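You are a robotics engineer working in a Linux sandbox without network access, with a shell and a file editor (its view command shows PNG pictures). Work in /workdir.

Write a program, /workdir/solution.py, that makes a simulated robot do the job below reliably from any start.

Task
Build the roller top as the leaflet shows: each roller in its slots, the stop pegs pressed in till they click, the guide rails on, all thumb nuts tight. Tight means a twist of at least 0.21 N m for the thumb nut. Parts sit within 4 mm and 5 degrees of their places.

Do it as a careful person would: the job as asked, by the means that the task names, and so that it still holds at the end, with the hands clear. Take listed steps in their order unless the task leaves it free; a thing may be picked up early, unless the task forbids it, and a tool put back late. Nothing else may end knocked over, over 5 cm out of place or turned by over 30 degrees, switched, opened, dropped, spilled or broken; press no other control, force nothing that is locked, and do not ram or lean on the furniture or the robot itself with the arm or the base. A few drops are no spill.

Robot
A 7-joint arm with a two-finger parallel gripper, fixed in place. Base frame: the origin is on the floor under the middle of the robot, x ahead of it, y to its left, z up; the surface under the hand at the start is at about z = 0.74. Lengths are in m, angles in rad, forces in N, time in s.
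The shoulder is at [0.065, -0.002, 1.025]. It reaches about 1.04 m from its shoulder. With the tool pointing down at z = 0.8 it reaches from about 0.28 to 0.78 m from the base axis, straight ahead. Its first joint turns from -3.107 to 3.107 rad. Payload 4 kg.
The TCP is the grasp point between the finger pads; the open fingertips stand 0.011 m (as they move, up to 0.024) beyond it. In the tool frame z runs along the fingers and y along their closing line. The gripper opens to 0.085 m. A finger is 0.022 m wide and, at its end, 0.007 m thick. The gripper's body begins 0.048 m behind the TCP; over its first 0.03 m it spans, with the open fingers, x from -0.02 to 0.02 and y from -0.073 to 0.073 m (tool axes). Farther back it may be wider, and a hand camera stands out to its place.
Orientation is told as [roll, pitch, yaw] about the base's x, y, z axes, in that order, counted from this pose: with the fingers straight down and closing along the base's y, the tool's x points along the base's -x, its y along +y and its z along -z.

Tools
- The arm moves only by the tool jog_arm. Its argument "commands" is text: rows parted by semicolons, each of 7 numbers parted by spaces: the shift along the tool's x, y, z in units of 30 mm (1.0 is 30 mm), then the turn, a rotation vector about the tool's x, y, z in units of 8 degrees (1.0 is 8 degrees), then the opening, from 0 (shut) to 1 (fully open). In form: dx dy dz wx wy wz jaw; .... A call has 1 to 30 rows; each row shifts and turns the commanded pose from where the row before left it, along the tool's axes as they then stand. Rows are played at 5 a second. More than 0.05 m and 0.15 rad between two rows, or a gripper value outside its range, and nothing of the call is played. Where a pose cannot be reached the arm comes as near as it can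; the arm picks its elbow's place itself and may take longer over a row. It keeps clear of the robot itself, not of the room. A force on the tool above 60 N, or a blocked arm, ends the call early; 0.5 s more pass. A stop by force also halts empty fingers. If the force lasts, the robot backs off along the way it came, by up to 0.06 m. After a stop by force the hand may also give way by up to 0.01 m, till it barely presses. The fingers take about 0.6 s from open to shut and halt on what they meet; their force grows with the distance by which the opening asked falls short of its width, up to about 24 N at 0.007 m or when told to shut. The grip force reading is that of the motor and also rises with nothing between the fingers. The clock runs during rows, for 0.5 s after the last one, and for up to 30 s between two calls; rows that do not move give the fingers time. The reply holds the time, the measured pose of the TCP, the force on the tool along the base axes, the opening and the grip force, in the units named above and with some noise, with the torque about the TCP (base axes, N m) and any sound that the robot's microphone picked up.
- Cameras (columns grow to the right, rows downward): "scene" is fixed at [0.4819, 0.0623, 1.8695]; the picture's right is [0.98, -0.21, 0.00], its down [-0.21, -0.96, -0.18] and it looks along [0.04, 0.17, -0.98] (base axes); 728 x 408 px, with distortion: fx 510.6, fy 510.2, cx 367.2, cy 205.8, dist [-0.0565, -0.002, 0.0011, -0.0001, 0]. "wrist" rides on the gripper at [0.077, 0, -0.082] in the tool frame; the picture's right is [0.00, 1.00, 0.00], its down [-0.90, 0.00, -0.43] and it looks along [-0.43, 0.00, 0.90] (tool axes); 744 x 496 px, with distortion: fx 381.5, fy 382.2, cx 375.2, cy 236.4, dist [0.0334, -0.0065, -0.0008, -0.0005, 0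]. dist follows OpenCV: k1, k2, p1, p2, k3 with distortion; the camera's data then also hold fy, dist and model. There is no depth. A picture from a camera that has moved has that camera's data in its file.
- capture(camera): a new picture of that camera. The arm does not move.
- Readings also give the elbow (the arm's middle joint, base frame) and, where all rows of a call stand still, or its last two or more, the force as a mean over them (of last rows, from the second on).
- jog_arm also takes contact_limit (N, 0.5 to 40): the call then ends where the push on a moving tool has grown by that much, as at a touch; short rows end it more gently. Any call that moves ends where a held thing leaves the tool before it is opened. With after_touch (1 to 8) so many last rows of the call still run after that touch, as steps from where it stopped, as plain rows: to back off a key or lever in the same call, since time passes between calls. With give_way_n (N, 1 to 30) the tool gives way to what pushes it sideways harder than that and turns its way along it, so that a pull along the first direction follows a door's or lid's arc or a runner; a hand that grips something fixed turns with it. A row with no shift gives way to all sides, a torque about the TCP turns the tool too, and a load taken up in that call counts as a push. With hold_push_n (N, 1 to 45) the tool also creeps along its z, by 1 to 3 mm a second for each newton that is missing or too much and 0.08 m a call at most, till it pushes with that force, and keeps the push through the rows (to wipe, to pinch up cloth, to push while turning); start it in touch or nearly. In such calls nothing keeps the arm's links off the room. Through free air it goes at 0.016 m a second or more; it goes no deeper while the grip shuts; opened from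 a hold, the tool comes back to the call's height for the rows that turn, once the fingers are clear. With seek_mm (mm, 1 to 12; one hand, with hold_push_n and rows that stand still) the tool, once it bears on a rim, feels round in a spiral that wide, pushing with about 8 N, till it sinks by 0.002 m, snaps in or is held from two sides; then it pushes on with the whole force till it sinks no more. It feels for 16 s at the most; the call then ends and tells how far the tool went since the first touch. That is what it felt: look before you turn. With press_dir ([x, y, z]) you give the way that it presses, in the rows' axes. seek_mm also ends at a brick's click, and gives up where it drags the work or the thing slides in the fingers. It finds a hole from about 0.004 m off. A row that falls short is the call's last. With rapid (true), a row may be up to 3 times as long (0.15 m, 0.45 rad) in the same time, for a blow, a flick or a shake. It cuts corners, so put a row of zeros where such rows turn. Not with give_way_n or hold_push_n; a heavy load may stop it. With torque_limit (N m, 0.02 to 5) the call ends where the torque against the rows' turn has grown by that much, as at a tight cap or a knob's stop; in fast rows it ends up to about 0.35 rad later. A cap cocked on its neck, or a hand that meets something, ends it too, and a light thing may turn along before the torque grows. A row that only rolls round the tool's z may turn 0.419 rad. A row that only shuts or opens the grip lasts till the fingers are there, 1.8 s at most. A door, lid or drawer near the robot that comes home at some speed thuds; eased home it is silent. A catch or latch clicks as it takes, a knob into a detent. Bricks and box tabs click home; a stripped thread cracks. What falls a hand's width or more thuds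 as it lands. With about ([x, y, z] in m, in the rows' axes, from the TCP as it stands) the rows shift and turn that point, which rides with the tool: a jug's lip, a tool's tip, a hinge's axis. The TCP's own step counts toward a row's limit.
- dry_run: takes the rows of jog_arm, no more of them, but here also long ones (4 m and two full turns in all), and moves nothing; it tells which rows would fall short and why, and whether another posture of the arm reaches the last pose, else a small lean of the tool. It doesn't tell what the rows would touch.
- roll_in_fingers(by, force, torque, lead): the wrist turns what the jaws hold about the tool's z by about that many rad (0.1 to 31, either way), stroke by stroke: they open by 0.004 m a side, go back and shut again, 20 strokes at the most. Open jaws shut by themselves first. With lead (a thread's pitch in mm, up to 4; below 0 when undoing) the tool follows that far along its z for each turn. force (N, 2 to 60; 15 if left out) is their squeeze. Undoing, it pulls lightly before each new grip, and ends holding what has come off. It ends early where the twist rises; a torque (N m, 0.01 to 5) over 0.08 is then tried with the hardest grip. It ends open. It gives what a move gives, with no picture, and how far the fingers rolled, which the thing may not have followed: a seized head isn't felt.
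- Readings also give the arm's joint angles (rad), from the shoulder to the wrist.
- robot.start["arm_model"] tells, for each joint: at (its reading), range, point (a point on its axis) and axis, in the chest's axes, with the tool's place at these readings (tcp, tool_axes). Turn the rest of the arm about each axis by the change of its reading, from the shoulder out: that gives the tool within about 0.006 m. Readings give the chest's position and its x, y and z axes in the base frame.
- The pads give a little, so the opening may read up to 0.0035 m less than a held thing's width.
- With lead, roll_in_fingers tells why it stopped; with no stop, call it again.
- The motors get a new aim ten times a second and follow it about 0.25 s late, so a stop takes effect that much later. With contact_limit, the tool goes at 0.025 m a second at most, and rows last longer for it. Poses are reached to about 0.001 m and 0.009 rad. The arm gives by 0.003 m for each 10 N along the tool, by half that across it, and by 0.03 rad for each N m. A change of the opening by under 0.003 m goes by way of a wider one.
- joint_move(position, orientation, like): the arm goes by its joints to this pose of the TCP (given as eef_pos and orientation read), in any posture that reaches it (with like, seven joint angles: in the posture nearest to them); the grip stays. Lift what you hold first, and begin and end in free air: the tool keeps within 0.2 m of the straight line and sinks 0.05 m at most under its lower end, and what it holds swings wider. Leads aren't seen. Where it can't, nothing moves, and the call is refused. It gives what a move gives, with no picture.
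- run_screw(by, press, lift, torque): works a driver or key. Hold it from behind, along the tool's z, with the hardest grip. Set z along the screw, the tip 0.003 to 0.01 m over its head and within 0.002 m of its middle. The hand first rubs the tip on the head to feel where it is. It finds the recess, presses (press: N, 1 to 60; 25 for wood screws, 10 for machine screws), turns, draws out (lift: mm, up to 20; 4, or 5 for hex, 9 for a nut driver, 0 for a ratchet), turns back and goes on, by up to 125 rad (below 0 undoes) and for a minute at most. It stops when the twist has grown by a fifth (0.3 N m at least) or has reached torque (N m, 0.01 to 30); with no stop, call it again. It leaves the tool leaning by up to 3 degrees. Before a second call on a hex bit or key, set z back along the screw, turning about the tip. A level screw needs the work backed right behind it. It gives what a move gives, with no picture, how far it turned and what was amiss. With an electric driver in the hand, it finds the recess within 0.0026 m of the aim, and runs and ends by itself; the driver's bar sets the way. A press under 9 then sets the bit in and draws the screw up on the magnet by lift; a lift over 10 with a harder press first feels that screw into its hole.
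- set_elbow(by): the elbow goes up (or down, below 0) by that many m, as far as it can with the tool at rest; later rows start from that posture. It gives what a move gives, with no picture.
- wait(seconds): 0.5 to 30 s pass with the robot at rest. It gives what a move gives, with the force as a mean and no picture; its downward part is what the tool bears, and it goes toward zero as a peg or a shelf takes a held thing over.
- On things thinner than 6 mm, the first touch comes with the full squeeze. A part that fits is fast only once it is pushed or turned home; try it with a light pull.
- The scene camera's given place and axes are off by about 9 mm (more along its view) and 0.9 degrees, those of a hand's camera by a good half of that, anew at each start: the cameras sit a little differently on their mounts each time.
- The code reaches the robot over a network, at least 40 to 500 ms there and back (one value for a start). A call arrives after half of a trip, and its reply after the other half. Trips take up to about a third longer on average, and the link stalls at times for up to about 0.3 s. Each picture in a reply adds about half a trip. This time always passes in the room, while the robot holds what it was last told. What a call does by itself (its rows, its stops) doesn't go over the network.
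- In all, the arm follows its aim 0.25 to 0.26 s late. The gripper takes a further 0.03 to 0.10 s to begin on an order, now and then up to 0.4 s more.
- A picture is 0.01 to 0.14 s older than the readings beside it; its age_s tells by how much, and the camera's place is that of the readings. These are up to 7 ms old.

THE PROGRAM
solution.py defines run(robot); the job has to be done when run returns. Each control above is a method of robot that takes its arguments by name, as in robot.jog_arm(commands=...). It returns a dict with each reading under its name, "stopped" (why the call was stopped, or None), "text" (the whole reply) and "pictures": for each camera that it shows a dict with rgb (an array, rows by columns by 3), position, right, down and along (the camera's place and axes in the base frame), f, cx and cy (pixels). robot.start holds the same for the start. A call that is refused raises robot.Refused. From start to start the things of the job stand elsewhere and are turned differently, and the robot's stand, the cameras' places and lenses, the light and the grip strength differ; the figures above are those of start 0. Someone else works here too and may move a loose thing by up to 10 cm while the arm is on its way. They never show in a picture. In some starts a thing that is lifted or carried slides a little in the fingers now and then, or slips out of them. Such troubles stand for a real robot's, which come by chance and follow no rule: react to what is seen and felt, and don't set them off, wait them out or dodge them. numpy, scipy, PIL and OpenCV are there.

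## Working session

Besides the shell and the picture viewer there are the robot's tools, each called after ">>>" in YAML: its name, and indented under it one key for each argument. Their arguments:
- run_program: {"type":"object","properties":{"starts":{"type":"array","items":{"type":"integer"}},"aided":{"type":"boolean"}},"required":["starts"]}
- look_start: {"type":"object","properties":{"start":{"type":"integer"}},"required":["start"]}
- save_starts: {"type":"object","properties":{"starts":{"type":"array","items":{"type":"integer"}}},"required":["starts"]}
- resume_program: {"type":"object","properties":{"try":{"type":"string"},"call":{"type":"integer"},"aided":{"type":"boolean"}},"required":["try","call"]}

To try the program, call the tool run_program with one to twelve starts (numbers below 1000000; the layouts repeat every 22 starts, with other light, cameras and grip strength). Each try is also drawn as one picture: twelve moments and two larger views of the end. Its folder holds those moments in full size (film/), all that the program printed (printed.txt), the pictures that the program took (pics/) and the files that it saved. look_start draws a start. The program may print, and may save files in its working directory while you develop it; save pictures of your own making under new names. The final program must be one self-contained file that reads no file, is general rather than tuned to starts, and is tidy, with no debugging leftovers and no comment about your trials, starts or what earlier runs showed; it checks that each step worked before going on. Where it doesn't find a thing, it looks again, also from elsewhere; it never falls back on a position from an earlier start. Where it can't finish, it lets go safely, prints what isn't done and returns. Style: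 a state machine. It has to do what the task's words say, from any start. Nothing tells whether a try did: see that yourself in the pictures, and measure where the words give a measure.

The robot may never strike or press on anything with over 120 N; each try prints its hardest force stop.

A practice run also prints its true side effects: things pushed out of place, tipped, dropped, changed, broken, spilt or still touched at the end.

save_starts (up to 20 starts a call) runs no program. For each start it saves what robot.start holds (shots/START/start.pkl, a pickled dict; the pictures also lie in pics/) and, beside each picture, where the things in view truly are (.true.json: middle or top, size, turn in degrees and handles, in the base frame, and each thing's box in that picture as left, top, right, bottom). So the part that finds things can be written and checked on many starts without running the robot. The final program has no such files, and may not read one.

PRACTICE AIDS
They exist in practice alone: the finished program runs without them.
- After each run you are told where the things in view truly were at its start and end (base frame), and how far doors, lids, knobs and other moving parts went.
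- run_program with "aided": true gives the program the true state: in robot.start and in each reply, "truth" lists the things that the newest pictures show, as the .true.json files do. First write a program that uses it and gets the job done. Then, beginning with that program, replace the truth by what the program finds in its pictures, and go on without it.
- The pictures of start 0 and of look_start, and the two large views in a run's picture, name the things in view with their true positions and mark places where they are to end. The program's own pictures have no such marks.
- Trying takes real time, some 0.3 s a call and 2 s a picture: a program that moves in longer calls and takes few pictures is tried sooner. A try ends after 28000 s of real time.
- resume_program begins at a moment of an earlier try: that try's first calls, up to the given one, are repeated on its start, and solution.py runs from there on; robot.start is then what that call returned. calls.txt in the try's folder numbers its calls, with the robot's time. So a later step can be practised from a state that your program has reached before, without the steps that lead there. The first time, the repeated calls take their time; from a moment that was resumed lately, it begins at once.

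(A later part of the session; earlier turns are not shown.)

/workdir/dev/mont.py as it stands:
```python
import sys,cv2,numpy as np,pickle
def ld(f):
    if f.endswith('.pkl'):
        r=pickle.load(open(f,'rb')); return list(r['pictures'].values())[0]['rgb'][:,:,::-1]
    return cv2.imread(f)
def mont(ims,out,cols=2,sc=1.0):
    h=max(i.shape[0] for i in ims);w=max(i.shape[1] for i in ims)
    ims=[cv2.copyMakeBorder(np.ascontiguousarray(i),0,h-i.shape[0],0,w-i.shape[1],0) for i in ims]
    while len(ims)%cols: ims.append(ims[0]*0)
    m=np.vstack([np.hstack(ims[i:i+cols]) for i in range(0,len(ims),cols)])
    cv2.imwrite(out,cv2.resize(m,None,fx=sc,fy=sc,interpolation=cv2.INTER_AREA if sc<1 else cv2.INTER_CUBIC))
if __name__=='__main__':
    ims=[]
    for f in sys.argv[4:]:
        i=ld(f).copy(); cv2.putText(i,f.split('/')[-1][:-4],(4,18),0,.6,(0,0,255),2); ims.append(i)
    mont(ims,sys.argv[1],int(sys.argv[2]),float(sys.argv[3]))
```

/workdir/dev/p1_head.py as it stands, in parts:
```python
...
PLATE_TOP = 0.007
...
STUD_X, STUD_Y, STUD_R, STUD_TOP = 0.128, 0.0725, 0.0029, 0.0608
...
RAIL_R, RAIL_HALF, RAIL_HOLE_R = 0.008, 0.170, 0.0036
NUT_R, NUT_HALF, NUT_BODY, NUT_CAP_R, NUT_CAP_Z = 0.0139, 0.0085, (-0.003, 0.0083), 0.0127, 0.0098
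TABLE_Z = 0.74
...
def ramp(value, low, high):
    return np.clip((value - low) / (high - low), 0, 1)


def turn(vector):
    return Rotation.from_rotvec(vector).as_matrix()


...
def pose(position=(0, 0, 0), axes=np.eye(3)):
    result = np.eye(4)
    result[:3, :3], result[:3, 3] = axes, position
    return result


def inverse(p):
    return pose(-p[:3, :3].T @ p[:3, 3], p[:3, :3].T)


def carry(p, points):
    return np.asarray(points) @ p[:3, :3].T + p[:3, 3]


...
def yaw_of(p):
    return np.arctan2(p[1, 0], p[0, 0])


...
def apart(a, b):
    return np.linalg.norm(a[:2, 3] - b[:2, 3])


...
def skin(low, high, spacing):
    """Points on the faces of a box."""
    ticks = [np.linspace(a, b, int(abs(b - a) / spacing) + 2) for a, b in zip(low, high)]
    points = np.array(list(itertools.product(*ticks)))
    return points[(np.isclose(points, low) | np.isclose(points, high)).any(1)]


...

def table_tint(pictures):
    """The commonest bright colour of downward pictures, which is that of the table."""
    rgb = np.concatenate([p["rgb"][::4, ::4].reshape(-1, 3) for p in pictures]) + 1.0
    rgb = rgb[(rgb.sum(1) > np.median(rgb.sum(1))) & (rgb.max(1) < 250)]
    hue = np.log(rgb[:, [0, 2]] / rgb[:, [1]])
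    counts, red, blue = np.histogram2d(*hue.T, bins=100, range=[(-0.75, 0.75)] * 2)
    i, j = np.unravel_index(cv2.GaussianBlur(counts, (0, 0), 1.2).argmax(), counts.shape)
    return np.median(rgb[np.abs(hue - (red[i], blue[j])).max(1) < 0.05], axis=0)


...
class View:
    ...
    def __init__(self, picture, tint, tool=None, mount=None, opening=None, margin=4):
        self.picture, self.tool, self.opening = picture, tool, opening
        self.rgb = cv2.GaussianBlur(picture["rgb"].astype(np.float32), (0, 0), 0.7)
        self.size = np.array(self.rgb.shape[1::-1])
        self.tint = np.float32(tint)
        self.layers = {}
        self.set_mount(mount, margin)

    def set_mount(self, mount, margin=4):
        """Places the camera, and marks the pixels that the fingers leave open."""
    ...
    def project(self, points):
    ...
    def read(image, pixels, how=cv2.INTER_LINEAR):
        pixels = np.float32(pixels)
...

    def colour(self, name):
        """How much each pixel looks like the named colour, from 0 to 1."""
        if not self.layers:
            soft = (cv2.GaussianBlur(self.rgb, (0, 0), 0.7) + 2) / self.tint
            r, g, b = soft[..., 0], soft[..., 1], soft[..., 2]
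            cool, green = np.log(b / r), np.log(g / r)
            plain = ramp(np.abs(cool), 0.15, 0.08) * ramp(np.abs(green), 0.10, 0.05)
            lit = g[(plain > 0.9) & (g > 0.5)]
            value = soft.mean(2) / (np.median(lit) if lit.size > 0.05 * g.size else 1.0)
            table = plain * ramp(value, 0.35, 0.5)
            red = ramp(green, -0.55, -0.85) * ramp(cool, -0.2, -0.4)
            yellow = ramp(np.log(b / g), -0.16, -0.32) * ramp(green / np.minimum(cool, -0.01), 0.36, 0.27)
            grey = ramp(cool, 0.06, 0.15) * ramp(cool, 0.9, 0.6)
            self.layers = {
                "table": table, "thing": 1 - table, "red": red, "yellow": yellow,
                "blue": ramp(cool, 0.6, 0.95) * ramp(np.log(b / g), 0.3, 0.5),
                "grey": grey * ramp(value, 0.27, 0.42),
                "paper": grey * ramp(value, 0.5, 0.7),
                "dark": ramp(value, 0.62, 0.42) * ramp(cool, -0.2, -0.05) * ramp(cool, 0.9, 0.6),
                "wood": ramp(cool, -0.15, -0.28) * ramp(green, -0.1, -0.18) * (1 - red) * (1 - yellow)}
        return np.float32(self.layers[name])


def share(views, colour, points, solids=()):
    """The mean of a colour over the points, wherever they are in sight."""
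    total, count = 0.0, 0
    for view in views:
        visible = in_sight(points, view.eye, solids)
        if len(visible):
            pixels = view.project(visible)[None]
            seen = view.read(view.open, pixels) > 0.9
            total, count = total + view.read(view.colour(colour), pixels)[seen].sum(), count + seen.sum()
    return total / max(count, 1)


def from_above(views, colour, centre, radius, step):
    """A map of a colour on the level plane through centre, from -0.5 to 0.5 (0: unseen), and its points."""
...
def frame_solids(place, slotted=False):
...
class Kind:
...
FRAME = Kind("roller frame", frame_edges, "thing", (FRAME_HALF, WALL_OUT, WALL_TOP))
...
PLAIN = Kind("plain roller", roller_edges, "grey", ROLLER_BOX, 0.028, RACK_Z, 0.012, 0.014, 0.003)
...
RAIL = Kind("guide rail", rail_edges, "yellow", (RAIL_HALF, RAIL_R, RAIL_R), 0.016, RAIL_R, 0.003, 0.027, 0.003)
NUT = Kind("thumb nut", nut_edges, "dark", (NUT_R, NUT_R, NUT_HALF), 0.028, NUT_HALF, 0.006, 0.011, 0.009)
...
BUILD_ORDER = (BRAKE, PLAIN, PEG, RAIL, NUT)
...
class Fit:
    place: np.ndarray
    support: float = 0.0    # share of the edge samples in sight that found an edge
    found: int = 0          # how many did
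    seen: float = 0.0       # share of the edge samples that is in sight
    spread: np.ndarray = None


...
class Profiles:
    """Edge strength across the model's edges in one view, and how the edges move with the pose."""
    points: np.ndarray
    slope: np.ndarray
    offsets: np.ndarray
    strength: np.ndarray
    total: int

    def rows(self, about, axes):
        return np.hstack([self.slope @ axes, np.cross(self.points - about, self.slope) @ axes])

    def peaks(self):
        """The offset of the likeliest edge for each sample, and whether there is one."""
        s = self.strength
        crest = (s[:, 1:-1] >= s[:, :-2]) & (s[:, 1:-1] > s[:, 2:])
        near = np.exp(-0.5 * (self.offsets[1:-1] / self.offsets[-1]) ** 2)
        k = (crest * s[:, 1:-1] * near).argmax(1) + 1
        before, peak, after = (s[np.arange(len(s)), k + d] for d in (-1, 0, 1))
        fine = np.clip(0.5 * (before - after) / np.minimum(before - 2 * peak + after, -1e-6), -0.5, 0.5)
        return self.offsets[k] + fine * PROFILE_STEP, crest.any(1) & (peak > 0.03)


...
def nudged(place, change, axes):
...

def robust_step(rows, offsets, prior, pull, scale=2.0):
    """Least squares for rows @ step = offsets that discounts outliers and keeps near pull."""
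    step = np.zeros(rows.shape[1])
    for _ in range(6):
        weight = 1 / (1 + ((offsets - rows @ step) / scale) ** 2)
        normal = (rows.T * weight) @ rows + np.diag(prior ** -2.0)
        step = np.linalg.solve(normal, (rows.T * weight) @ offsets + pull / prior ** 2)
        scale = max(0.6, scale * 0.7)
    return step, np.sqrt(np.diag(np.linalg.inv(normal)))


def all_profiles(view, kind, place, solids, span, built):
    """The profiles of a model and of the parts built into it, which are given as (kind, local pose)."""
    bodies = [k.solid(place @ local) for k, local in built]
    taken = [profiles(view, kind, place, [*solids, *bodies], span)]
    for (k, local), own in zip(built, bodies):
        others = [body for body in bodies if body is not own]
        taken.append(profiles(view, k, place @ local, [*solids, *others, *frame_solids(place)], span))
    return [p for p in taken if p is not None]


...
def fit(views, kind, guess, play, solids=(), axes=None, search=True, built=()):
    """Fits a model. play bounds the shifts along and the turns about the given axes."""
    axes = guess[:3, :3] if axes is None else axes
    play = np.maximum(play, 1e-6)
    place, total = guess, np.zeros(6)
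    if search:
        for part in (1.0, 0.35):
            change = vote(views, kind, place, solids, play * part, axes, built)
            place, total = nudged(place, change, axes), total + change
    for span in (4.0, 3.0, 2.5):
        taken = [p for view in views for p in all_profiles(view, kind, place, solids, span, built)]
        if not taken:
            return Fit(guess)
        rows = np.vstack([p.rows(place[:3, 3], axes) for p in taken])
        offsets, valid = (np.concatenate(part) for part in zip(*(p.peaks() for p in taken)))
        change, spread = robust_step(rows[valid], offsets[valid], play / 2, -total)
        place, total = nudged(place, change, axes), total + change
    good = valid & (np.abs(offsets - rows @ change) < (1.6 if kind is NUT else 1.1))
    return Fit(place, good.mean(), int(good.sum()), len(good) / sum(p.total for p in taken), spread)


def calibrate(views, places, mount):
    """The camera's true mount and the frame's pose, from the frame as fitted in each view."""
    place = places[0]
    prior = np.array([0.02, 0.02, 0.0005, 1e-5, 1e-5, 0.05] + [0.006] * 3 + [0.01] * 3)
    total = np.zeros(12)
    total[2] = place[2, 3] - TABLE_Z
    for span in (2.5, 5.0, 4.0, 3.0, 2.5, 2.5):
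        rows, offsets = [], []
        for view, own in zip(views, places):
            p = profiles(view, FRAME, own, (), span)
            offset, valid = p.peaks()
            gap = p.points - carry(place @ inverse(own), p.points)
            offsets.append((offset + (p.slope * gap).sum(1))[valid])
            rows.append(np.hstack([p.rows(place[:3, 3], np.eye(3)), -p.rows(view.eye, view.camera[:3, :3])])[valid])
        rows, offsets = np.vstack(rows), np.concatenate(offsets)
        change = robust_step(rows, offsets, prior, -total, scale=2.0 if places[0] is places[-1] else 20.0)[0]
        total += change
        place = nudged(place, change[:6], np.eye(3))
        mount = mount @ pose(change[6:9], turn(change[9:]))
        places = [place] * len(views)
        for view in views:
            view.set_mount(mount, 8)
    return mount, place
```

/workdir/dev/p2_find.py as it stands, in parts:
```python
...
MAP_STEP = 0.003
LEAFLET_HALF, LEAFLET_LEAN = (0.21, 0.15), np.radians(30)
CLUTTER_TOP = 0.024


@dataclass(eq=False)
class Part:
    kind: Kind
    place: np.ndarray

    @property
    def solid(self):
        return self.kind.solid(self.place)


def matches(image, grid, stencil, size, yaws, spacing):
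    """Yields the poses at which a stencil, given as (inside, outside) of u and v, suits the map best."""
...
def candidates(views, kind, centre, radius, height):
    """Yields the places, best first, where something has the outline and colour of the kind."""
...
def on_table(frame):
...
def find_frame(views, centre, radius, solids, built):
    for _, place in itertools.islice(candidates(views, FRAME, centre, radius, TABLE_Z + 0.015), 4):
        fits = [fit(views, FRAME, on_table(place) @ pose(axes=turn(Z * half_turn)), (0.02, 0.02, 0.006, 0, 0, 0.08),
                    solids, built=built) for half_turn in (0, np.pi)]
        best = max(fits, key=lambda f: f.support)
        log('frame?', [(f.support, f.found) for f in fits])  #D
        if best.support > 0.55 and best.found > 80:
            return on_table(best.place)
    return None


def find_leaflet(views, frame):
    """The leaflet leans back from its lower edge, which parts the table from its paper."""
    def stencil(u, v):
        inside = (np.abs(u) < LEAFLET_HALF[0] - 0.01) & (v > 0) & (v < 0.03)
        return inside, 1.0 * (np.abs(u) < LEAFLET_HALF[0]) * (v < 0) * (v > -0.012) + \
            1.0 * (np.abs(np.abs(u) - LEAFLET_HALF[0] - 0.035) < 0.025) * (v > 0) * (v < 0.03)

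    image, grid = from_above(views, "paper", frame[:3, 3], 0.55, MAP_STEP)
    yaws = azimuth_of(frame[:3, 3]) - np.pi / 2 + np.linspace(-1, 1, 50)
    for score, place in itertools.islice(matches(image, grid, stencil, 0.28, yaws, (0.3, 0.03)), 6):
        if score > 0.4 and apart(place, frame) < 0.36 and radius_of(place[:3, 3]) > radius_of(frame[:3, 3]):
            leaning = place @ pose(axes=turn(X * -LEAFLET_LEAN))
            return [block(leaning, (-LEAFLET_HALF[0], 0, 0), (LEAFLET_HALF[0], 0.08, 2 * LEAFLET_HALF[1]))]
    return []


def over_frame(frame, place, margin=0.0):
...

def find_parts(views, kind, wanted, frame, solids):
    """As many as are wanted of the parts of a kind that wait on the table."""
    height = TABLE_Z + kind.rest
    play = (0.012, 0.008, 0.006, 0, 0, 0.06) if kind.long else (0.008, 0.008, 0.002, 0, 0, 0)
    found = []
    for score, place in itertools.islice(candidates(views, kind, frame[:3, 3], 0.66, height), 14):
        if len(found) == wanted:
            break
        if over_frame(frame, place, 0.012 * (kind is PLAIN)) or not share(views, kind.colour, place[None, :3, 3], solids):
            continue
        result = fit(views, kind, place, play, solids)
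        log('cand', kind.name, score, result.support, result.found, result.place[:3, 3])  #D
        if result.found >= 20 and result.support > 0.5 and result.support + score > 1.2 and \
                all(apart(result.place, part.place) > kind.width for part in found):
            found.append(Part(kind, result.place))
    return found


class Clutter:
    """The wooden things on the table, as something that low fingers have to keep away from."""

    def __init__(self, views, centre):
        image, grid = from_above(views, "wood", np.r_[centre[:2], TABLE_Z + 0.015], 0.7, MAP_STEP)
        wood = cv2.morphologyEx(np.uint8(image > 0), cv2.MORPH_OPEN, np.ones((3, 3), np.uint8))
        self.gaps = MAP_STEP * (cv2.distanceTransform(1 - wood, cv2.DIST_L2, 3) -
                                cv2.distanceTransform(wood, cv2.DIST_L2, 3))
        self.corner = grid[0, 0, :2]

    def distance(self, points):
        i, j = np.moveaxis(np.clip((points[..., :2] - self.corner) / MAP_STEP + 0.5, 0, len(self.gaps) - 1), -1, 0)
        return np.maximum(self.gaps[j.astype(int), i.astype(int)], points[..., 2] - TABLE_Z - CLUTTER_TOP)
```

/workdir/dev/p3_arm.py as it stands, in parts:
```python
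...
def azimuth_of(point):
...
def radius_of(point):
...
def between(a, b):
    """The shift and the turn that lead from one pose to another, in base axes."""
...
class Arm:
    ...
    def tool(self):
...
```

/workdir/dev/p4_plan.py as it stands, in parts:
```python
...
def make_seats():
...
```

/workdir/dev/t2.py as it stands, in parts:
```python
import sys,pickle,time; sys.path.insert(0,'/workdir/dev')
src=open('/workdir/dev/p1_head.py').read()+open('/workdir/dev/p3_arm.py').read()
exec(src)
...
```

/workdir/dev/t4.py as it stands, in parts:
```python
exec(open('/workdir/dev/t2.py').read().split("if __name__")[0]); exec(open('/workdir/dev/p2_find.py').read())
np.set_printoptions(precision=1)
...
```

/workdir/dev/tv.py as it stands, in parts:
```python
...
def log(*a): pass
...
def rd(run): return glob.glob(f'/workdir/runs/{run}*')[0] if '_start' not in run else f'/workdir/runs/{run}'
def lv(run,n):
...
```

View /workdir/dev/v/a.png

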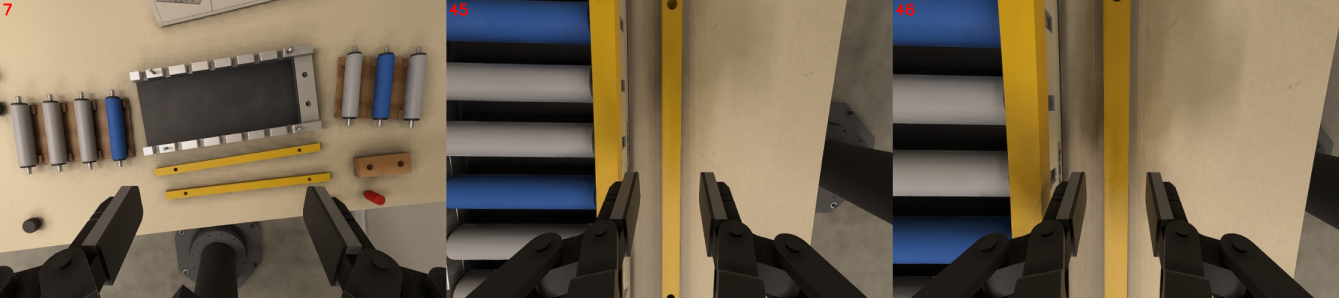

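```bash
cd /workdir && cp -r dev dev_015 2>/dev/null; rm -rf dev_015/v; python3 - <<'E'
import re
p='/workdir/dev/p1_head.py'; s=open(p).read()
def rep(a,b):
    global s
    assert s.count(a)==1,(s.count(a),a); s=s.replace(a,b)
rep('''    rgb = rgb[(rgb.sum(1) > np.median(rgb.sum(1))) & (rgb.max(1) < 250)]
''','''    rgb = rgb[(rgb.mean(1) > min(np.median(rgb.mean(1)), 130)) & (rgb.max(1) < CLIPPED)]
''')
rep('''def table_tint(pictures):''','''CLIPPED = 250
TABLE_OVER_PLATE = np.array([2.68, 2.52, 2.15])


def table_tint(pictures):''')
rep('''            soft = (cv2.GaussianBlur(self.rgb, (0, 0), 0.7) + 2) / self.tint
''','''            raw = cv2.GaussianBlur(self.rgb, (0, 0), 0.7)
            soft = (raw + 2) / self.tint
            soft = np.where(raw > CLIPPED, soft.max(2, keepdims=True), soft)    # glare passes for table
''')
rep('''                "paper": grey * ramp(value, 0.5, 0.7),
                "dark": ramp(value, 0.62, 0.42) * ramp(cool, -0.2, -0.05) * ramp(cool, 0.9, 0.6),
''','''                "paper": np.maximum(grey * ramp(value, 0.5, 0.7), 0.5 * (raw.min(2) > CLIPPED)),
                "dark": dark, "dull": np.maximum(dark, grey * ramp(value, 0.85, 0.65)),
''')
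rep('''            self.layers = {
''','''            dark = ramp(value, 0.62, 0.42) * ramp(cool, -0.2, -0.05) * ramp(cool, 0.9, 0.6)
            self.layers = {
''')
rep('''def share(views, colour, points, solids=()):''','''def plate_tint(view, frame):
    """The table's colour in this light, judged by the frame's dark floor, which no glare washes out."""
    pixels = view.project(carry(frame, skin((-0.11, -0.04, PLATE_TOP), (0.11, 0.04, PLATE_TOP), 0.005)))[None]
    return TABLE_OVER_PLATE * np.median(view.read(view.rgb, pixels)[view.read(view.open, pixels) > 0.9] + 1, axis=0)


def share(views, colour, points, solids=()):''')
rep('''    total: int

''','''    total: int
    trust: float = 1.0

''')
rep('''    return [p for p in taken if p is not None]
''','''        if taken[-1] is not None:
            taken[-1].trust = 0.4       # they have some play in their seats
    return [p for p in taken if p is not None]
''')
rep('''        change, spread = robust_step(rows[valid], offsets[valid], play / 2, -total)
''','''        trust = np.concatenate([np.full(len(p.points), p.trust) for p in taken])
        rows, offsets = rows * trust[:, None], offsets * trust
        change = robust_step(rows[valid], offsets[valid], play / 2, -total)
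''')
rep('''sum(p.total for p in taken), spread)''','''sum(p.total for p in taken))''')
rep('''    spread: np.ndarray = None
''','')
rep('''    return step, np.sqrt(np.diag(np.linalg.inv(normal)))''','''    return step''')
rep('''else 20.0)[0]''','''else 20.0)''')
rep('''def calibrate(views, places, mount):''','''def slide_to_holes(views, rail, reach=0.055):
    """The rail's pose, slid along its length till its holes are where they are seen; None if none is seen."""
    shifts = np.arange(-reach, reach, 0.0005)
    score = np.zeros(len(shifts))
    for view, x in itertools.product(views, (-STUD_X, STUD_X)):
        along = x + shifts + np.array([[-0.008], [0.008], [-0.0012], [0.0012]])
        pixels = view.project(carry(rail, along[..., None] * X + RAIL_R * Z))
        red = view.read(view.rgb, pixels)[..., 0] + 5
        seen = (view.read(view.open, pixels).min(0) > 0.9) & (view.read(view.colour("yellow"), pixels)[:2].min(0) > 0.3)
        score += seen * np.maximum(0.9 - red[2:].mean(0) / red[:2].min(0), 0)
    return rail @ pose(shifts[score.argmax()] * X) if score.max() > 0.15 else None


def calibrate(views, places, mount):''')
open(p,'w').write(s)
E
cat > dev/tl.py <<'E'
exec(open('/workdir/dev/tv.py').read().split("if __name__")[0])
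import re
def pics(run,state,group=False):
    out=[];cur=None
    for l in open(rd(run)+'/log.txt'):
        m=re.search(r'== (\w+)',l)
        if m:
            cur=m.group(1)
            if cur==state and group: out.append([])
        m=re.search(r'picture (\d+)',l)
        if m and cur==state: (out[-1] if group else out).append(int(m.group(1)))
    return out
def tframe(d):
    f=[t for t in d['truth'] if 'frame' in t['name']][0]; return pose((*f['centre'][:2],.74),turn(Z*np.radians(f['yaw'])))
def runs(pat): return [r.split('/')[-1] for r in sorted(glob.glob('/workdir/runs/'+pat))]
E
cat > dev/t9.py <<'E'
exec(open('/workdir/dev/tl.py').read())
h=lambda t:'%5.2f %5.2f %3d'%(np.log(t[2]/t[0]),np.log(t[1]/t[0]),t.mean())
for run in runs('014*')+runs('015*'):
    if '122' in run: continue
    v,d=lv(run,1); F=tframe(d); t=table_tint([v.picture]); v.tint=np.float32(t)
    r=[]
    for _, place in itertools.islice(candidates([v], FRAME, F[:3,3], .45, TABLE_Z + 0.015), 2):
        fits = [fit([v], FRAME, on_table(place) @ pose(axes=turn(Z * half_turn)), (0.02, 0.02, 0.025, 0, 0, 0.08)) for half_turn in (0, np.pi)]
        r.append(' '.join('%.2f'%f.support for f in fits)+' d%.0f'%(apart(fits[0].place,F)*1e3))
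    print(run,'old',h(d['tint']),'new',h(t),'plate',h(plate_tint(v,F)),r)
E
python3 dev/t9.py
```

```text
014_start0 old -0.14 -0.01 180 new -0.16 -0.02 177 plate -0.15 -0.01 148 ['0.62 0.87 d7', '0.35 0.37 d194']
014_start1 old -0.37 -0.13 177 new -0.38 -0.14 162 plate -0.40 -0.15 147 ['0.60 0.82 d9', '0.13 0.17 d235']
014_start2 old -0.24 -0.09 163 new -0.24 -0.09 167 plate -0.25 -0.10 158 ['0.67 0.90 d7', '0.15 0.25 d199']
014_start22 old -0.25 -0.07 176 new -0.25 -0.07 189 plate -0.26 -0.08 182 ['0.61 0.86 d17', '0.43 0.30 d204']
014_start45 old -0.32 -0.08 210 new -0.32 -0.09 197 plate -0.34 -0.10 194 ['0.60 0.83 d7', '0.13 0.17 d234']
014_start7 old -0.24 -0.09 154 new -0.24 -0.08 151 plate -0.24 -0.09 149 ['0.66 0.83 d5', '0.18 0.23 d197']
015_start123 old -0.35 -0.13 146 new -0.35 -0.13 163 plate -0.39 -0.15 128 ['0.71 0.91 d9', '0.22 0.24 d226']
015_start124 old -0.49 -0.20 164 new -0.50 -0.20 156 plate -0.52 -0.22 149 ['0.74 0.89 d10', '0.24 0.24 d223']
015_start125 old -0.27 -0.08 190 new -0.27 -0.08 184 plate -0.27 -0.08 178 ['0.70 0.94 d8', '0.17 0.18 d218']
015_start126 old -0.28 -0.09 206 new -0.29 -0.09 188 plate -0.29 -0.09 192 ['0.60 0.89 d8', '0.34 0.36 d193']
015_start127 old  0.10  0.12 157 new  0.09  0.12 165 plate  0.12  0.12 181 ['0.58 0.90 d9', '0.19 0.31 d207']
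015_start128 old -0.22 -0.04 164 new -0.21 -0.04 157 plate -0.21 -0.03 133 ['0.62 0.85 d14', '0.29 0.27 d199']
015_start129 old -0.27 -0.08 185 new -0.26 -0.07 193 plate -0.28 -0.08 162 ['0.82 0.55 d5', '0.23 0.24 d370']
015_start130 old -0.13 -0.01 167 new -0.15 -0.02 146 plate -0.13 -0.02 140 ['0.61 0.87 d6', '0.29 0.28 d193']
015_start131 old -0.30 -0.08 155 new -0.31 -0.08 161 plate -0.33 -0.09 135 ['0.65 0.87 d10', '0.28 0.35 d246']
015_start132 old -0.22 -0.06 195 new -0.22 -0.06 173 plate -0.22 -0.06 167 ['0.68 0.93 d2', '0.38 0.38 d187']
015_start133 old -0.18 -0.05 222 new -0.31 -0.08 210 plate -0.33 -0.09 250 ['0.56 0.75 d6', '0.12 0.16 d229']
```

```bash
cd /workdir && python3 - <<'E'
p='/workdir/dev/p1_head.py'; s=open(p).read()
def rep(a,b):
    global s
    assert s.count(a)==1,(s.count(a),a); s=s.replace(a,b)
rep('(2.68, 2.52, 2.15)' if '(2.68, 2.52, 2.15)' in s else '[2.68, 2.52, 2.15]','[2.66, 2.52, 2.17]')
rep('''def table_tint(pictures):
    """The commonest bright colour of downward pictures, which is that of the table."""
    rgb = np.concatenate([p["rgb"][::4, ::4].reshape(-1, 3) for p in pictures]) + 1.0
''','''def table_tint(picture):
    """The commonest bright colour of a downward picture, which is that of the table."""
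    rgb = picture["rgb"][::4, ::4].reshape(-1, 3) + 1.0
''')
open(p,'w').write(s)
p='/workdir/dev/p2_find.py'; s=open(p).read()
rep('''(0.02, 0.02, 0.006, 0, 0, 0.08),
                    solids, built=built) for half_turn in (0, np.pi)]''','''(0.02, 0.02, 0.025, 0, 0, 0.08),
                    solids, built=built) for half_turn in (0, np.pi)]''')
rep('''    kind: Kind
    place: np.ndarray

''','''    kind: Kind
    place: np.ndarray
    merit: float = 0.0      # how well the pictures bear it out

''')
a=s.index('def find_parts'); b=s.index('class Clutter')
s=s[:a]+'''def find_parts(views, kind, wanted, frame, solids, doubted):
    """The likeliest parts of a kind that wait on the table. Doubted places have to look all the better."""
    play = (0.012, 0.008, 0.006, 0, 0, 0.06) if kind.long else (0.008, 0.008, 0.002, 0, 0, 0)
    found = []
    for score, place in itertools.islice(candidates(views, kind, frame[:3, 3], 0.66, TABLE_Z + kind.rest), 14):
        if sum(part.merit > SURE for part in found) == wanted:
            break
        if over_frame(frame, place, 0.012 * (kind is PLAIN)) or not share(views, kind.colour, place[None, :3, 3], solids):
            continue
        result = fit(views, kind, place, play, solids)
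        merit = result.support + score - 0.5 * sum(apart(result.place, other) < 0.015 for other in doubted)
        log('cand', kind.name, score, result.support, result.found, result.place[:3, 3])  #D
        if result.found >= 20 and result.support > 0.4 and \\
                all(apart(result.place, part.place) > kind.width for part in found):
            found.append(Part(kind, result.place, merit))
    return sorted(found, key=lambda part: -part.merit)[:wanted]


'''+s[b:]
rep('CLUTTER_TOP = 0.024\n','CLUTTER_TOP = 0.024\nSURE = 1.2\n')
open(p,'w').write(s)
E
cat > dev/t10.py <<'E'
exec(open('/workdir/dev/tl.py').read())
if len(sys.argv)>2: NUT=Kind("thumb nut", nut_edges, sys.argv[2], (NUT_R, NUT_R, NUT_HALF), 0.028, NUT_HALF, 0.006, 0.011, 0.009); BUILD_ORDER=(NUT,)
WANT={'brake roller':2,'plain roller':5,'stop peg':2,'guide rail':2,'thumb nut':4}
for run in runs(sys.argv[1]):
    if '122' in run and '015' in run: continue
    v,d=lv(run,1); F=tframe(d); tint=plate_tint(v,F)
    if run=='015_start133':
        cs=[g for g in pics(run,'CALIBRATE',True) if g][0]; vs=[lv(run,n)[0] for n in cs]
        mount,_=calibrate(vs,[fit([x],FRAME,F,(.014,.014,.025,.015,.015,.03)).place for x in vs],d['mount']); ns=[1,2,3]
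    else: ns=pics(run,'SURVEY',True)[0][:3]; mount=lv(run,ns[0])[1]['mount']
    L=[lv(run,n) for n in ns]; vs=[x for x,_ in L]; T=sum([e['truth'] for _,e in L],[])
    for x in vs: x.tint=np.float32(tint); x.set_mount(mount)
    leaf=find_leaflet(vs,F); out=[]
    for k in BUILD_ORDER:
        ps=find_parts(vs,k,WANT[k.name],F,frame_solids(F)+leaf,[]); o=k.name[:2]
        for p in ps:
            if k is RAIL:
                q=slide_to_holes(vs,p.place); p.place=p.place if q is None else q; o+='?'*(q is None)
            e=min(np.linalg.norm(t['centre'][:2]-p.place[:2,3]) for t in T if t['name']==k.name)
            o+=' %.1f'%p.merit+('(%.0f)'%(e*1e3) if e>.005 else '')
        out.append(o+' MISSING'*(len(ps)<WANT[k.name]))
    print(run[4:],'leaf',leaf and (carry(inverse(F),carry(leaf[0].place,(0,-.04,-.15)))[:2]*1e3).round(),' | '.join(out))
E
python3 dev/t10.py '01[45]*' ; python3 dev/t10.py '01[45]*' dull
```

```text
start0 leaf [] br 1.9 1.8 | pl 1.8 1.8 1.6 1.5 1.4 | st 1.8 1.6 | gu 1.8 1.8 | th 1.9 1.9 1.8 1.7
start1 leaf [ 22. 184.] br 1.8 1.8 | pl 1.9 1.8 1.8 1.6 1.6 | st 1.9 1.7 | gu 1.9 1.8 | th 1.9 1.7 1.7 1.6
start2 leaf [-99. 169.] br 1.8 1.8 | pl 1.9 1.9 1.8 1.6 1.4 | st 1.8 1.8 | gu 2.0 1.7 | th 1.9 1.9 1.8 1.7
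start0 leaf [] th 1.9 1.9 1.8 1.8
start1 leaf [ 22. 184.] th 1.9 1.8 1.8 1.5
start2 leaf [-99. 169.] th 1.9 1.9 1.8 1.6Traceback (most recent call last):
  File "/workdir/dev/t10.py", line 10, in <module>
    else: ns=pics(run,'SURVEY',True)[0][:3]; mount=lv(run,ns[0])[1]['mount']
             ~~~~~~~~~~~~~~~~~~~~~~~^^^
IndexError: list index out of range
Traceback (most recent call last):
  File "/workdir/dev/t10.py", line 10, in <module>
    else: ns=pics(run,'SURVEY',True)[0][:3]; mount=lv(run,ns[0])[1]['mount']
             ~~~~~~~~~~~~~~~~~~~~~~~^^^
IndexError: list index out of range
```

```bash
cd /workdir && sed -i "s/    if '122' in run and '015' in run: continue/    if run!='015_start133' and not pics(run,'SURVEY'): continue/" dev/t10.py && (python3 dev/t10.py '01[45]*' > /tmp/a.txt & python3 dev/t10.py '01[45]*' dull > /tmp/b.txt; wait; paste /tmp/a.txt <(sed 's/.*th/dull/' /tmp/b.txt))
```

```text
start0 leaf [] br 1.9 1.8 | pl 1.8 1.8 1.6 1.5 1.4 | st 1.8 1.6 | gu 1.8 1.8 | th 1.9 1.9 1.8 1.7	dull 1.9 1.9 1.8 1.8
start1 leaf [ 22. 184.] br 1.8 1.8 | pl 1.9 1.8 1.8 1.6 1.6 | st 1.9 1.7 | gu 1.9 1.8 | th 1.9 1.7 1.7 1.6	dull 1.9 1.8 1.8 1.5
start2 leaf [-99. 169.] br 1.8 1.8 | pl 1.9 1.9 1.8 1.6 1.4 | st 1.8 1.8 | gu 2.0 1.7 | th 1.9 1.9 1.8 1.7	dull 1.9 1.9 1.8 1.6
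start45 leaf [ 34. 183.] br 1.8 1.8 | pl 1.9 1.8 1.7 1.6 1.5 | st 1.9 1.8 | gu 1.9 1.9 | th 1.8 1.7 1.7 1.5	dull 1.8 1.8 1.8 1.5
start7 leaf [ 30. 163.] br 1.9 1.9 | pl 1.9 1.8 1.8 1.7 1.7 | st 1.9 1.9 | gu 1.7? 1.3 | th 1.9 1.8 1.8 0.9(376)	dull 1.9 1.8 1.8 0.9(376)
start123 leaf [ 87. 182.] br 1.9 1.8 | pl 1.9 1.8 1.7 1.7 1.7 | st 1.9 1.9 | gu 1.9 1.8 | th 1.8 1.8 1.8 1.6	dull 1.9 1.8 1.8 1.6
start124 leaf [-99. 135.] br 1.9 1.8 | pl 1.9 1.9 1.9 1.8 1.7 | st 1.9 1.7 | gu 1.8 MISSING | th 1.9 1.9 1.8(6) 1.7	dull 1.9 1.9 1.8(6) 1.8
start125 leaf [] br 1.9 1.8 | pl 1.9 1.8 1.7 1.6 1.6 | st 1.9 1.5 | gu 1.8 1.8 | th 1.8 1.8 1.7 1.6	dull 1.9 1.8 1.8 1.6
start126 leaf [  0. 155.] br 1.9 1.8 | pl 1.9 1.9 1.7 1.7 1.7 | st 1.9 1.8 | gu 1.8 1.5 | th 1.9 1.8 1.8 1.7	dull 1.9 1.8 1.8 1.8
start127 leaf [] br 1.9 1.9 | pl 1.9 1.8 1.7 1.6 1.6 | st 1.9 1.9 | gu 1.9 1.9 | th 1.8 1.8 1.7 1.6	dull 1.9 1.8 1.8 1.7
start128 leaf [-108.  166.] br 1.9 1.9 | pl 1.9 1.9 1.8 1.7 1.6 | st 1.9 1.8 | gu 1.9 1.6 | th 1.9 1.9 1.9 1.9	dull 1.9 1.9 1.9 1.9
start129 leaf [  41. -137.] br 1.8 1.8 | pl 1.9 1.8 1.8 1.5 1.3 | st 1.9 1.8 | gu 2.0? 1.4 | th 1.8 1.8 1.8 1.0(136)	dull 1.9 1.8 1.8 1.0(137)
start130 leaf [] br 1.8 1.8 | pl 1.9 1.8 1.8 1.7 1.6 | st 1.7 1.5 | gu 1.8 1.8 | th 1.8 1.8 1.7 1.4	dull 1.8 1.8 1.8 1.4
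start131 leaf [ 32. 197.] br 1.9 1.8 | pl 1.9 1.9 1.8 1.7 1.7 | st 1.9 1.8 | gu 1.8 1.7 | th 1.9 1.9 1.8 1.7	dull 1.9 1.9 1.8 1.8
start132 leaf [] br 1.8 1.8 | pl 1.9 1.9 1.7 1.7 1.7 | st 1.8 1.8 | gu 1.8 1.8 | th 1.9 1.8 1.6 1.6	dull 1.9 1.8 1.8 1.7
start133 leaf [] br 1.8 1.8 | pl 1.9 1.8 1.3 1.2 1.2 | st 1.9 1.8 | gu 1.9 1.9 | th 1.8 1.6 1.4 1.2(577)	dull 1.8 1.8 1.6 1.1(606)
```

```bash
cd /workdir && cat > dev/t9.py <<'E'
exec(open('/workdir/dev/tl.py').read())
ims=[]
for run in ['014_start0','015_start125','015_start127','015_start130']:
    v,d=lv(run,1); F=tframe(d); tint=plate_tint(v,F); ns=pics(run,'SURVEY',True)[0][:3]
    vs=[lv(run,n)[0] for n in ns]
    for x in vs: x.tint=np.float32(tint)
    image, grid = from_above(vs, "paper", F[:3, 3], 0.55, MAP_STEP)
    ims+=[bgr(vs[1]),cv2.resize(cv2.cvtColor(np.uint8((image+.5)*255)[::-1],cv2.COLOR_GRAY2BGR),(496,496))]
    def stencil(u, v):
        inside = (np.abs(u) < LEAFLET_HALF[0] - 0.01) & (v > 0) & (v < 0.03)
        return inside, 1.0 * (np.abs(u) < LEAFLET_HALF[0]) * (v < 0) * (v > -0.012) + \
            1.0 * (np.abs(np.abs(u) - LEAFLET_HALF[0] - 0.035) < 0.025) * (v > 0) * (v < 0.03)
    yaws = azimuth_of(F[:3, 3]) - np.pi / 2 + np.linspace(-1, 1, 50)
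    print(run,[(round(float(sc),2),(carry(inverse(F),p[:3,3])[:2]*1e3).round().tolist()) for sc,p in itertools.islice(matches(image, grid, stencil, 0.28, yaws, (0.3, 0.03)), 6)])
ims=[np.hstack(ims[i:i+2]) for i in range(0,8,2)]
mont(ims,'/workdir/dev/v/a.png',2,.5)
E
python3 dev/t9.py
```

```text
014_start0 [(0.36, [-549.0, 190.0]), (0.32, [320.0, 120.0]), (0.31, [43.0, 177.0]), (0.31, [10.0, 64.0]), (0.28, [31.0, 149.0]), (0.26, [511.0, -257.0])]
015_start125 [(0.39, [115.0, 145.0]), (0.34, [89.0, 189.0]), (0.33, [-572.0, 170.0]), (0.33, [-30.0, -86.0]), (0.3, [11.0, 68.0]), (0.29, [556.0, -198.0])]
015_start127 [(0.35, [-565.0, 165.0]), (0.33, [55.0, 230.0]), (0.28, [547.0, -148.0])]
015_start130 [(0.39, [14.0, -87.0]), (0.35, [-603.0, 59.0]), (0.32, [-128.0, 173.0]), (0.28, [24.0, 65.0]), (0.26, [594.0, -26.0]), (0.26, [-29.0, 258.0])]
```

View /workdir/dev/v/a.png

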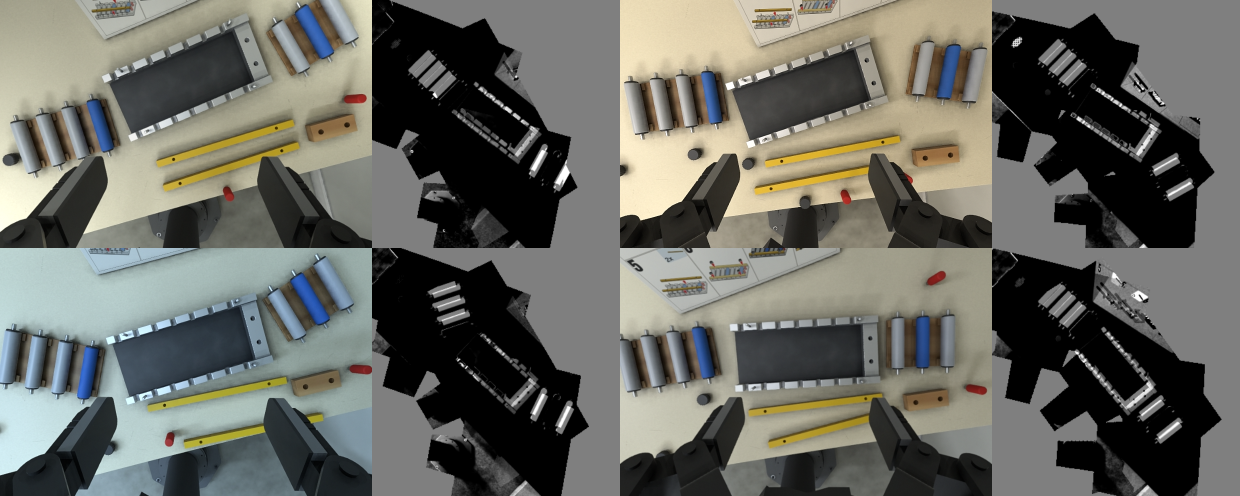

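```bash
cd /workdir && python3 - <<'E'
p='/workdir/dev/p1_head.py'; s=open(p).read()
def rep(a,b):
    global s
    assert s.count(a)==1,(s.count(a),a); s=s.replace(a,b)
rep('grey * ramp(value, 0.5, 0.7), 0.5','grey * ramp(value, 0.25, 0.4), 0.5')
rep('"dark": dark, "dull": np.maximum(dark, grey * ramp(value, 0.85, 0.65)),','"dark": np.maximum(dark, grey * ramp(value, 0.85, 0.65)),')
open(p,'w').write(s)
p='/workdir/dev/p2_find.py'; s=open(p).read()
rep('''        if score > 0.4 and apart(place, frame) < 0.36 and radius_of(place[:3, 3]) > radius_of(frame[:3, 3]):''',
'''        behind = radius_of(place[:3, 3]) > radius_of(frame[:3, 3]) and not over_frame(frame, place, 0.03)
        if score > 0.3 and behind and apart(place, frame) < 0.36:''')
rep('SURE = 1.2','SURE = 1.35')
open(p,'w').write(s)
E
cat > dev/t9.py <<'E'
exec(open('/workdir/dev/tl.py').read())
ims=[]
for run in runs('01[45]*'):
    if not pics(run,'SURVEY') and '133' not in run: continue
    v,d=lv(run,1); F=tframe(d); tint=plate_tint(v,F); ns=pics(run,'SURVEY',True)[0][:3] if '133' not in run else [2,1,3]
    vs=[lv(run,n)[0] for n in ns]
    for x in vs: x.tint=np.float32(tint)
    L=find_leaflet(vs,F); im=bgr(vs[1])
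    for l in L:
        cv2.polylines(im,[np.int32(vs[1].project(carry(l.place,[(-.21,-.04,.15),(-.21,-.04,-.15),(.21,-.04,-.15),(.21,-.04,.15)])))],False,(0,0,255),3)
    ims.append(im[:250])
mont(ims,'/workdir/dev/v/a.png',4,.42)
E
python3 dev/t9.py
```

```text
(no output)
```

View /workdir/dev/v/a.png

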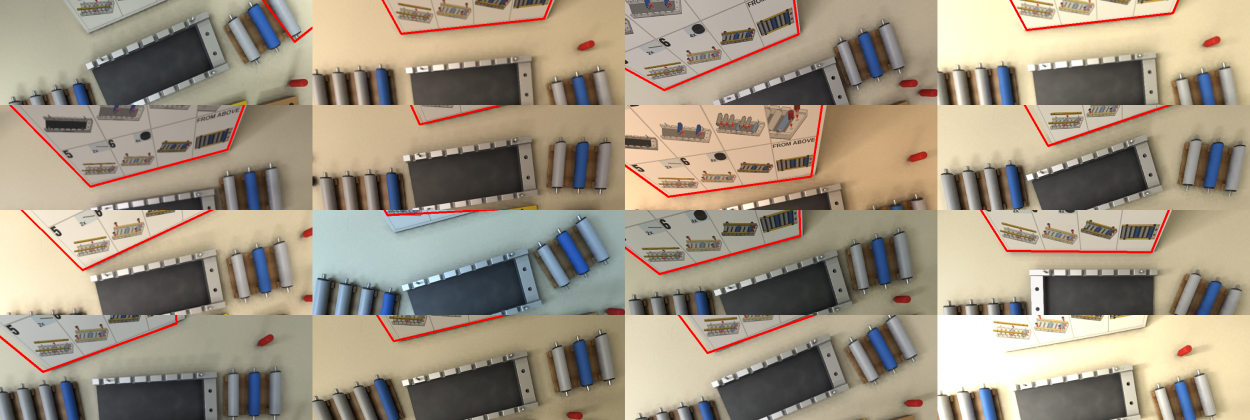

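```bash
cd /workdir && python3 - <<'E'
p='/workdir/dev/p2_find.py'; s=open(p).read()
def rep(a,b):
    global s
    assert s.count(a)==1,(s.count(a),a); s=s.replace(a,b)
rep('''        behind = radius_of(place[:3, 3]) > radius_of(frame[:3, 3]) and not over_frame(frame, place, 0.03)
        if score > 0.3 and behind and apart(place, frame) < 0.36:''','''        along, across, _ = np.abs(carry(inverse(frame), place[:3, 3]))
        if score > 0.3 and along < 0.24 and 0.11 < across < 0.34 and radius_of(place[:3, 3]) > radius_of(frame[:3, 3]):''')
rep('''def find_leaflet(''','''def track_frame(views, frame, solids, built):
    """The frame as measured anew near where it was, or None."""
    fits = [(trust, fit(views, FRAME, frame, reach * np.array([1, 1, 0, 0, 0, 3.5]), solids, search=trust < 1, built=built))
            for reach, trust in ((0.002, 1.0), (0.005, 0.95), (0.016, 0.85))]
    best = max(fits, key=lambda f: f[0] * f[1].support)[1]
    log('frame', [f.support for _, f in fits], best.found, between(frame, best.place) * 1e3)  #D
    return on_table(best.place) if best.support > 0.5 and best.found >= 30 else None


def find_leaflet(''')
open(p,'w').write(s)
E
cat > dev/t9.py <<'E'
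exec(open('/workdir/dev/tl.py').read())
seats=make_seats(); LOG=[]
def log(*a): LOG.append(a)
rng=np.random.default_rng(1)
for s in sys.argv[1:]:
    run=f'015_start{s}'; F0=lv(run,pics(run,'PICK')[0])[1]['frame']; o=[]; bad=[]; t0=time.time(); tint=plate_tint(lv(run,1)[0],F0)
    for n in pics(run,'ALIGN'):
        v,d=lv(run,n); v.tint=np.float32(tint); k=K[d['kind']]; load=[k.solid(v.tool@d['held'])]
        built=[(x.kind,x.local) for x,f in zip(seats,d['filled']) if f]
        F=track_frame([v],F0,load,built); a=LOG[-1]; e=inverse(F0)@nudged(F0,a[3]/1e3,np.eye(3))
        o.append('%s%.2f(%.1f %.1f %.0f)'%(k.name[0],max(a[1]),*e[:2,3]*1e3,yaw_of(e)*1e3))
        ang=rng.uniform(0,6.3); G=F0@pose(rng.uniform(.025,.1)*np.array([np.cos(ang),np.sin(ang),0]),turn(Z*rng.uniform(-.1,.1)))
        track_frame([v],G,load,built); bad.append(max(LOG[-1][1])*(LOG[-1][2]>=30))
    print(s,round(time.time()-t0),' '.join(o)); print('   wrong:',np.sort(bad)[::-1][:6])
E
(python3 dev/t9.py 124 126 127 > /tmp/a.txt & python3 dev/t9.py 129 131 125 > /tmp/b.txt; wait; cat /tmp/a.txt /tmp/b.txt)
```

```text
124 57 b0.63(-1.6 -2.7 3) b0.74(-1.7 -2.7 2) p0.83(-1.5 -2.3 3) p0.81(-1.1 -2.4 3) p0.74(-1.6 -2.8 3) p0.79(-1.4 -2.5 2) p0.70(-1.4 -2.4 4) p0.71(-1.3 -2.5 5) p0.71(-1.4 -2.4 4) p0.71(-1.4 -2.6 5) p0.70(-1.2 -2.5 4) p0.70(-1.7 -2.4 5) p0.71(-1.3 -2.6 4) p0.68(-1.3 -2.3 5) p0.70(-1.4 -2.5 4) p0.71(-1.3 -2.5 5) p0.72(-1.4 -2.3 5) p0.69(-1.3 -2.2 5) s0.77(-1.4 -2.7 2) s0.77(-1.2 -2.0 -1) g0.72(-1.3 -2.4 1)
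   wrong: [0.39 0.38 0.38 0.33 0.33 0.33]
126 62 b0.65(-0.3 -1.4 0) b0.78(-0.5 -1.5 -0) p0.79(-0.2 -1.3 2) p0.74(-0.5 -1.6 -0) p0.69(-0.6 -1.5 0) p0.83(-0.5 -1.6 -0) p0.74(-0.6 -1.4 2) p0.76(-0.3 -1.3 1) p0.70(-0.8 -1.5 1) p0.69(-0.4 -1.5 1) s0.77(-0.2 -1.4 1) s0.74(-0.1 -1.3 -1) g0.77(-0.4 -0.6 3) g0.72(-0.5 -1.2 -1) g0.73(-0.3 -1.1 -0) t0.69(-0.8 -0.5 1) t0.57(-1.0 -2.5 6) t0.58(-0.7 -2.3 6) t0.60(-1.6 -3.5 -4) t0.55(-1.7 -4.3 6) t0.74(-1.4 -2.7 1)
   wrong: [0.71 0.43 0.37 0.27 0.26 0.25]
127 45 b0.76(0.4 0.3 1) b0.92(-0.6 0.1 2) p0.94(-0.1 0.3 -0) p0.79(-0.3 0.4 1) p0.83(-0.2 0.7 1) p0.80(-0.1 0.5 2) p0.74(0.2 0.6 2) p0.74(0.1 0.4 2) s0.76(-0.2 0.5 2) s0.82(0.1 0.4 -1) g0.71(0.3 0.4 1) g0.77(0.3 0.5 -0) t0.74(-0.4 1.0 2) t0.85(0.2 0.6 -2) t0.69(-0.6 1.2 0) t0.85(-0.2 0.7 0)
   wrong: [0.29 0.27 0.26 0.26 0.2  0.19]
129 56 b0.77(-1.2 0.4 -2) b0.88(-1.7 0.7 -3) p0.83(-0.9 0.3 -2) p0.85(-1.4 0.3 -1) p0.82(-1.4 0.5 -2) p0.86(-1.1 0.4 -2) p0.81(-1.2 -0.1 -4) s0.90(-1.7 0.4 -2) s0.94(-1.8 0.6 -1) g0.72(-1.3 0.5 -3) g0.70(-1.4 0.2 -1) t0.93(-1.8 0.2 -4) t0.83(-1.6 0.2 -5) t0.82(-1.5 -0.2 -5) t0.92(-1.9 0.2 -2) t0.75(-1.8 0.3 -4) t0.71(-2.1 -0.2 -0)
   wrong: [0.47 0.38 0.33 0.31 0.28 0.27]
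131 69 b0.58(1.0 -0.5 -0) b0.69(0.6 -0.3 -1) b0.77(0.6 -0.3 -1) p0.85(0.8 -0.2 -1) p0.73(0.2 -0.6 -3) p0.74(-0.0 -0.5 -2) p0.72(0.8 -0.5 -1) p0.69(0.8 -0.8 -1) p0.69(0.5 -0.6 -1) p0.69(0.9 -0.7 -1) p0.68(0.6 -0.5 -1) p0.71(0.7 -0.9 -1) s0.75(0.7 -0.4 -2) s0.81(0.8 -0.2 -1) g0.84(0.6 -0.3 1) g0.74(0.9 -0.4 -2) t0.70(0.4 -0.9 0) t0.70(0.9 0.2 -4) t0.71(0.9 -0.3 -4) t0.71(-0.1 -0.0 -1) t0.67(0.1 -0.4 1) t0.67(0.0 -0.5 3) t0.85(0.3 -0.9 3) t0.86(0.3 -0.8 4)
   wrong: [0.69 0.61 0.54 0.42 0.42 0.4 ]
125 49 b0.76(0.5 -0.8 -3) b0.88(0.6 -0.6 -2) p0.87(0.8 -0.8 -1) p0.84(0.4 -0.9 -2) p0.86(0.7 -1.0 -3) p0.86(0.7 -0.9 -2) p0.83(0.6 -0.9 -3) s0.79(0.6 -0.4 -3) s0.87(0.7 -0.2 -4) g0.82(0.6 -0.7 -3) g0.82(0.6 -0.7 -2) g0.76(1.0 -0.6 -4) t0.73(-0.1 -0.5 -2) t0.85(0.9 -0.8 -6) t0.67(0.2 -1.1 -2) t0.70(0.1 -1.1 -4) t0.93(0.4 -1.0 -1)
   wrong: [0.6  0.38 0.36 0.25 0.24 0.23]
```

```bash
cd /workdir && grep -h -- "->\| elbow (" runs/01[45]*/log.txt | grep -v "^elbow" | sed 's/[()]/ /g' | python3 -c "
import sys,numpy as np
np.set_printoptions(precision=2,suppress=True,linewidth=200)
A={'elbow':[], '->':[]}
for l in sys.stdin:
    w=l.split()
    if len(w)==12 and float(w[6])>0 and w[1] in A: A[w[1]].append([float(x) for x in w[5:]])
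for k,a in A.items(): a=np.array(a); print(k,len(a)); print(np.percentile(a,[0,2,50,98,100],axis=0))
"; head -5 runs/015_start122/calls.txt | cut -c1-200; grep -n "joint_move\|dry_run" -r dev/*.py | head
```

```text
elbow 65
[[-1.49  0.42 -1.28  0.82 -0.7  -0.86 -1.91]
 [-1.45  0.49 -1.21  0.88 -0.62 -0.21 -1.77]
 [ 0.06  0.93 -0.77  1.46  0.59  0.94 -0.25]
 [ 1.13  1.13  0.82  2.04  1.07  1.41  2.2 ]
 [ 1.21  1.15  1.08  2.21  1.11  1.42  2.62]]
-> 65
[[-1.25  0.21 -0.58  0.83 -0.72 -0.56 -1.59]
 [-1.17  0.39 -0.46  0.89 -0.64 -0.13 -1.57]
 [ 0.34  0.76 -0.23  1.47  0.12  0.85  0.02]
 [ 1.36  1.01  0.38  2.05  0.32  1.3   2.52]
 [ 1.49  1.03  0.69  2.22  0.32  1.34  2.83]]
1 2.7 s set_elbow
2 9.7 s jog_arm
3 10.7 s jog_arm
4 12.2 s jog_arm
5 13.8 s set_elbow
```

>>> save_starts:
  starts: [200,201,202,203,204,205,206,207,208,209,210,211,212,213,214,215,216,217,218,219]

```text
shots/200: start.pkl, pics/000_scene.true.json, pics/000_wrist.true.json
shots/201: start.pkl, pics/000_scene.true.json, pics/000_wrist.true.json
shots/202: start.pkl, pics/000_scene.true.json, pics/000_wrist.true.json
shots/203: start.pkl, pics/000_scene.true.json, pics/000_wrist.true.json
shots/204: start.pkl, pics/000_scene.true.json, pics/000_wrist.true.json
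shots/205: start.pkl, pics/000_scene.true.json, pics/000_wrist.true.json
shots/206: start.pkl, pics/000_scene.true.json, pics/000_wrist.true.json
shots/207: start.pkl, pics/000_scene.true.json, pics/000_wrist.true.json
shots/208: start.pkl, pics/000_scene.true.json, pics/000_wrist.true.json
shots/209: start.pkl, pics/000_scene.true.json, pics/000_wrist.true.json
shots/210: start.pkl, pics/000_scene.true.json, pics/000_wrist.true.json
shots/211: start.pkl, pics/000_scene.true.json, pics/000_wrist.true.json
shots/212: start.pkl, pics/000_scene.true.json, pics/000_wrist.true.json
shots/213: start.pkl, pics/000_scene.true.json, pics/000_wrist.true.json
shots/214: start.pkl, pics/000_scene.true.json, pics/000_wrist.true.json
shots/215: start.pkl, pics/000_scene.true.json, pics/000_wrist.true.json
shots/216: start.pkl, pics/000_scene.true.json, pics/000_wrist.true.json
shots/217: start.pkl, pics/000_scene.true.json, pics/000_wrist.true.json
shots/218: start.pkl, pics/000_scene.true.json, pics/000_wrist.true.json
shots/219: start.pkl, pics/000_scene.true.json, pics/000_wrist.true.json
```

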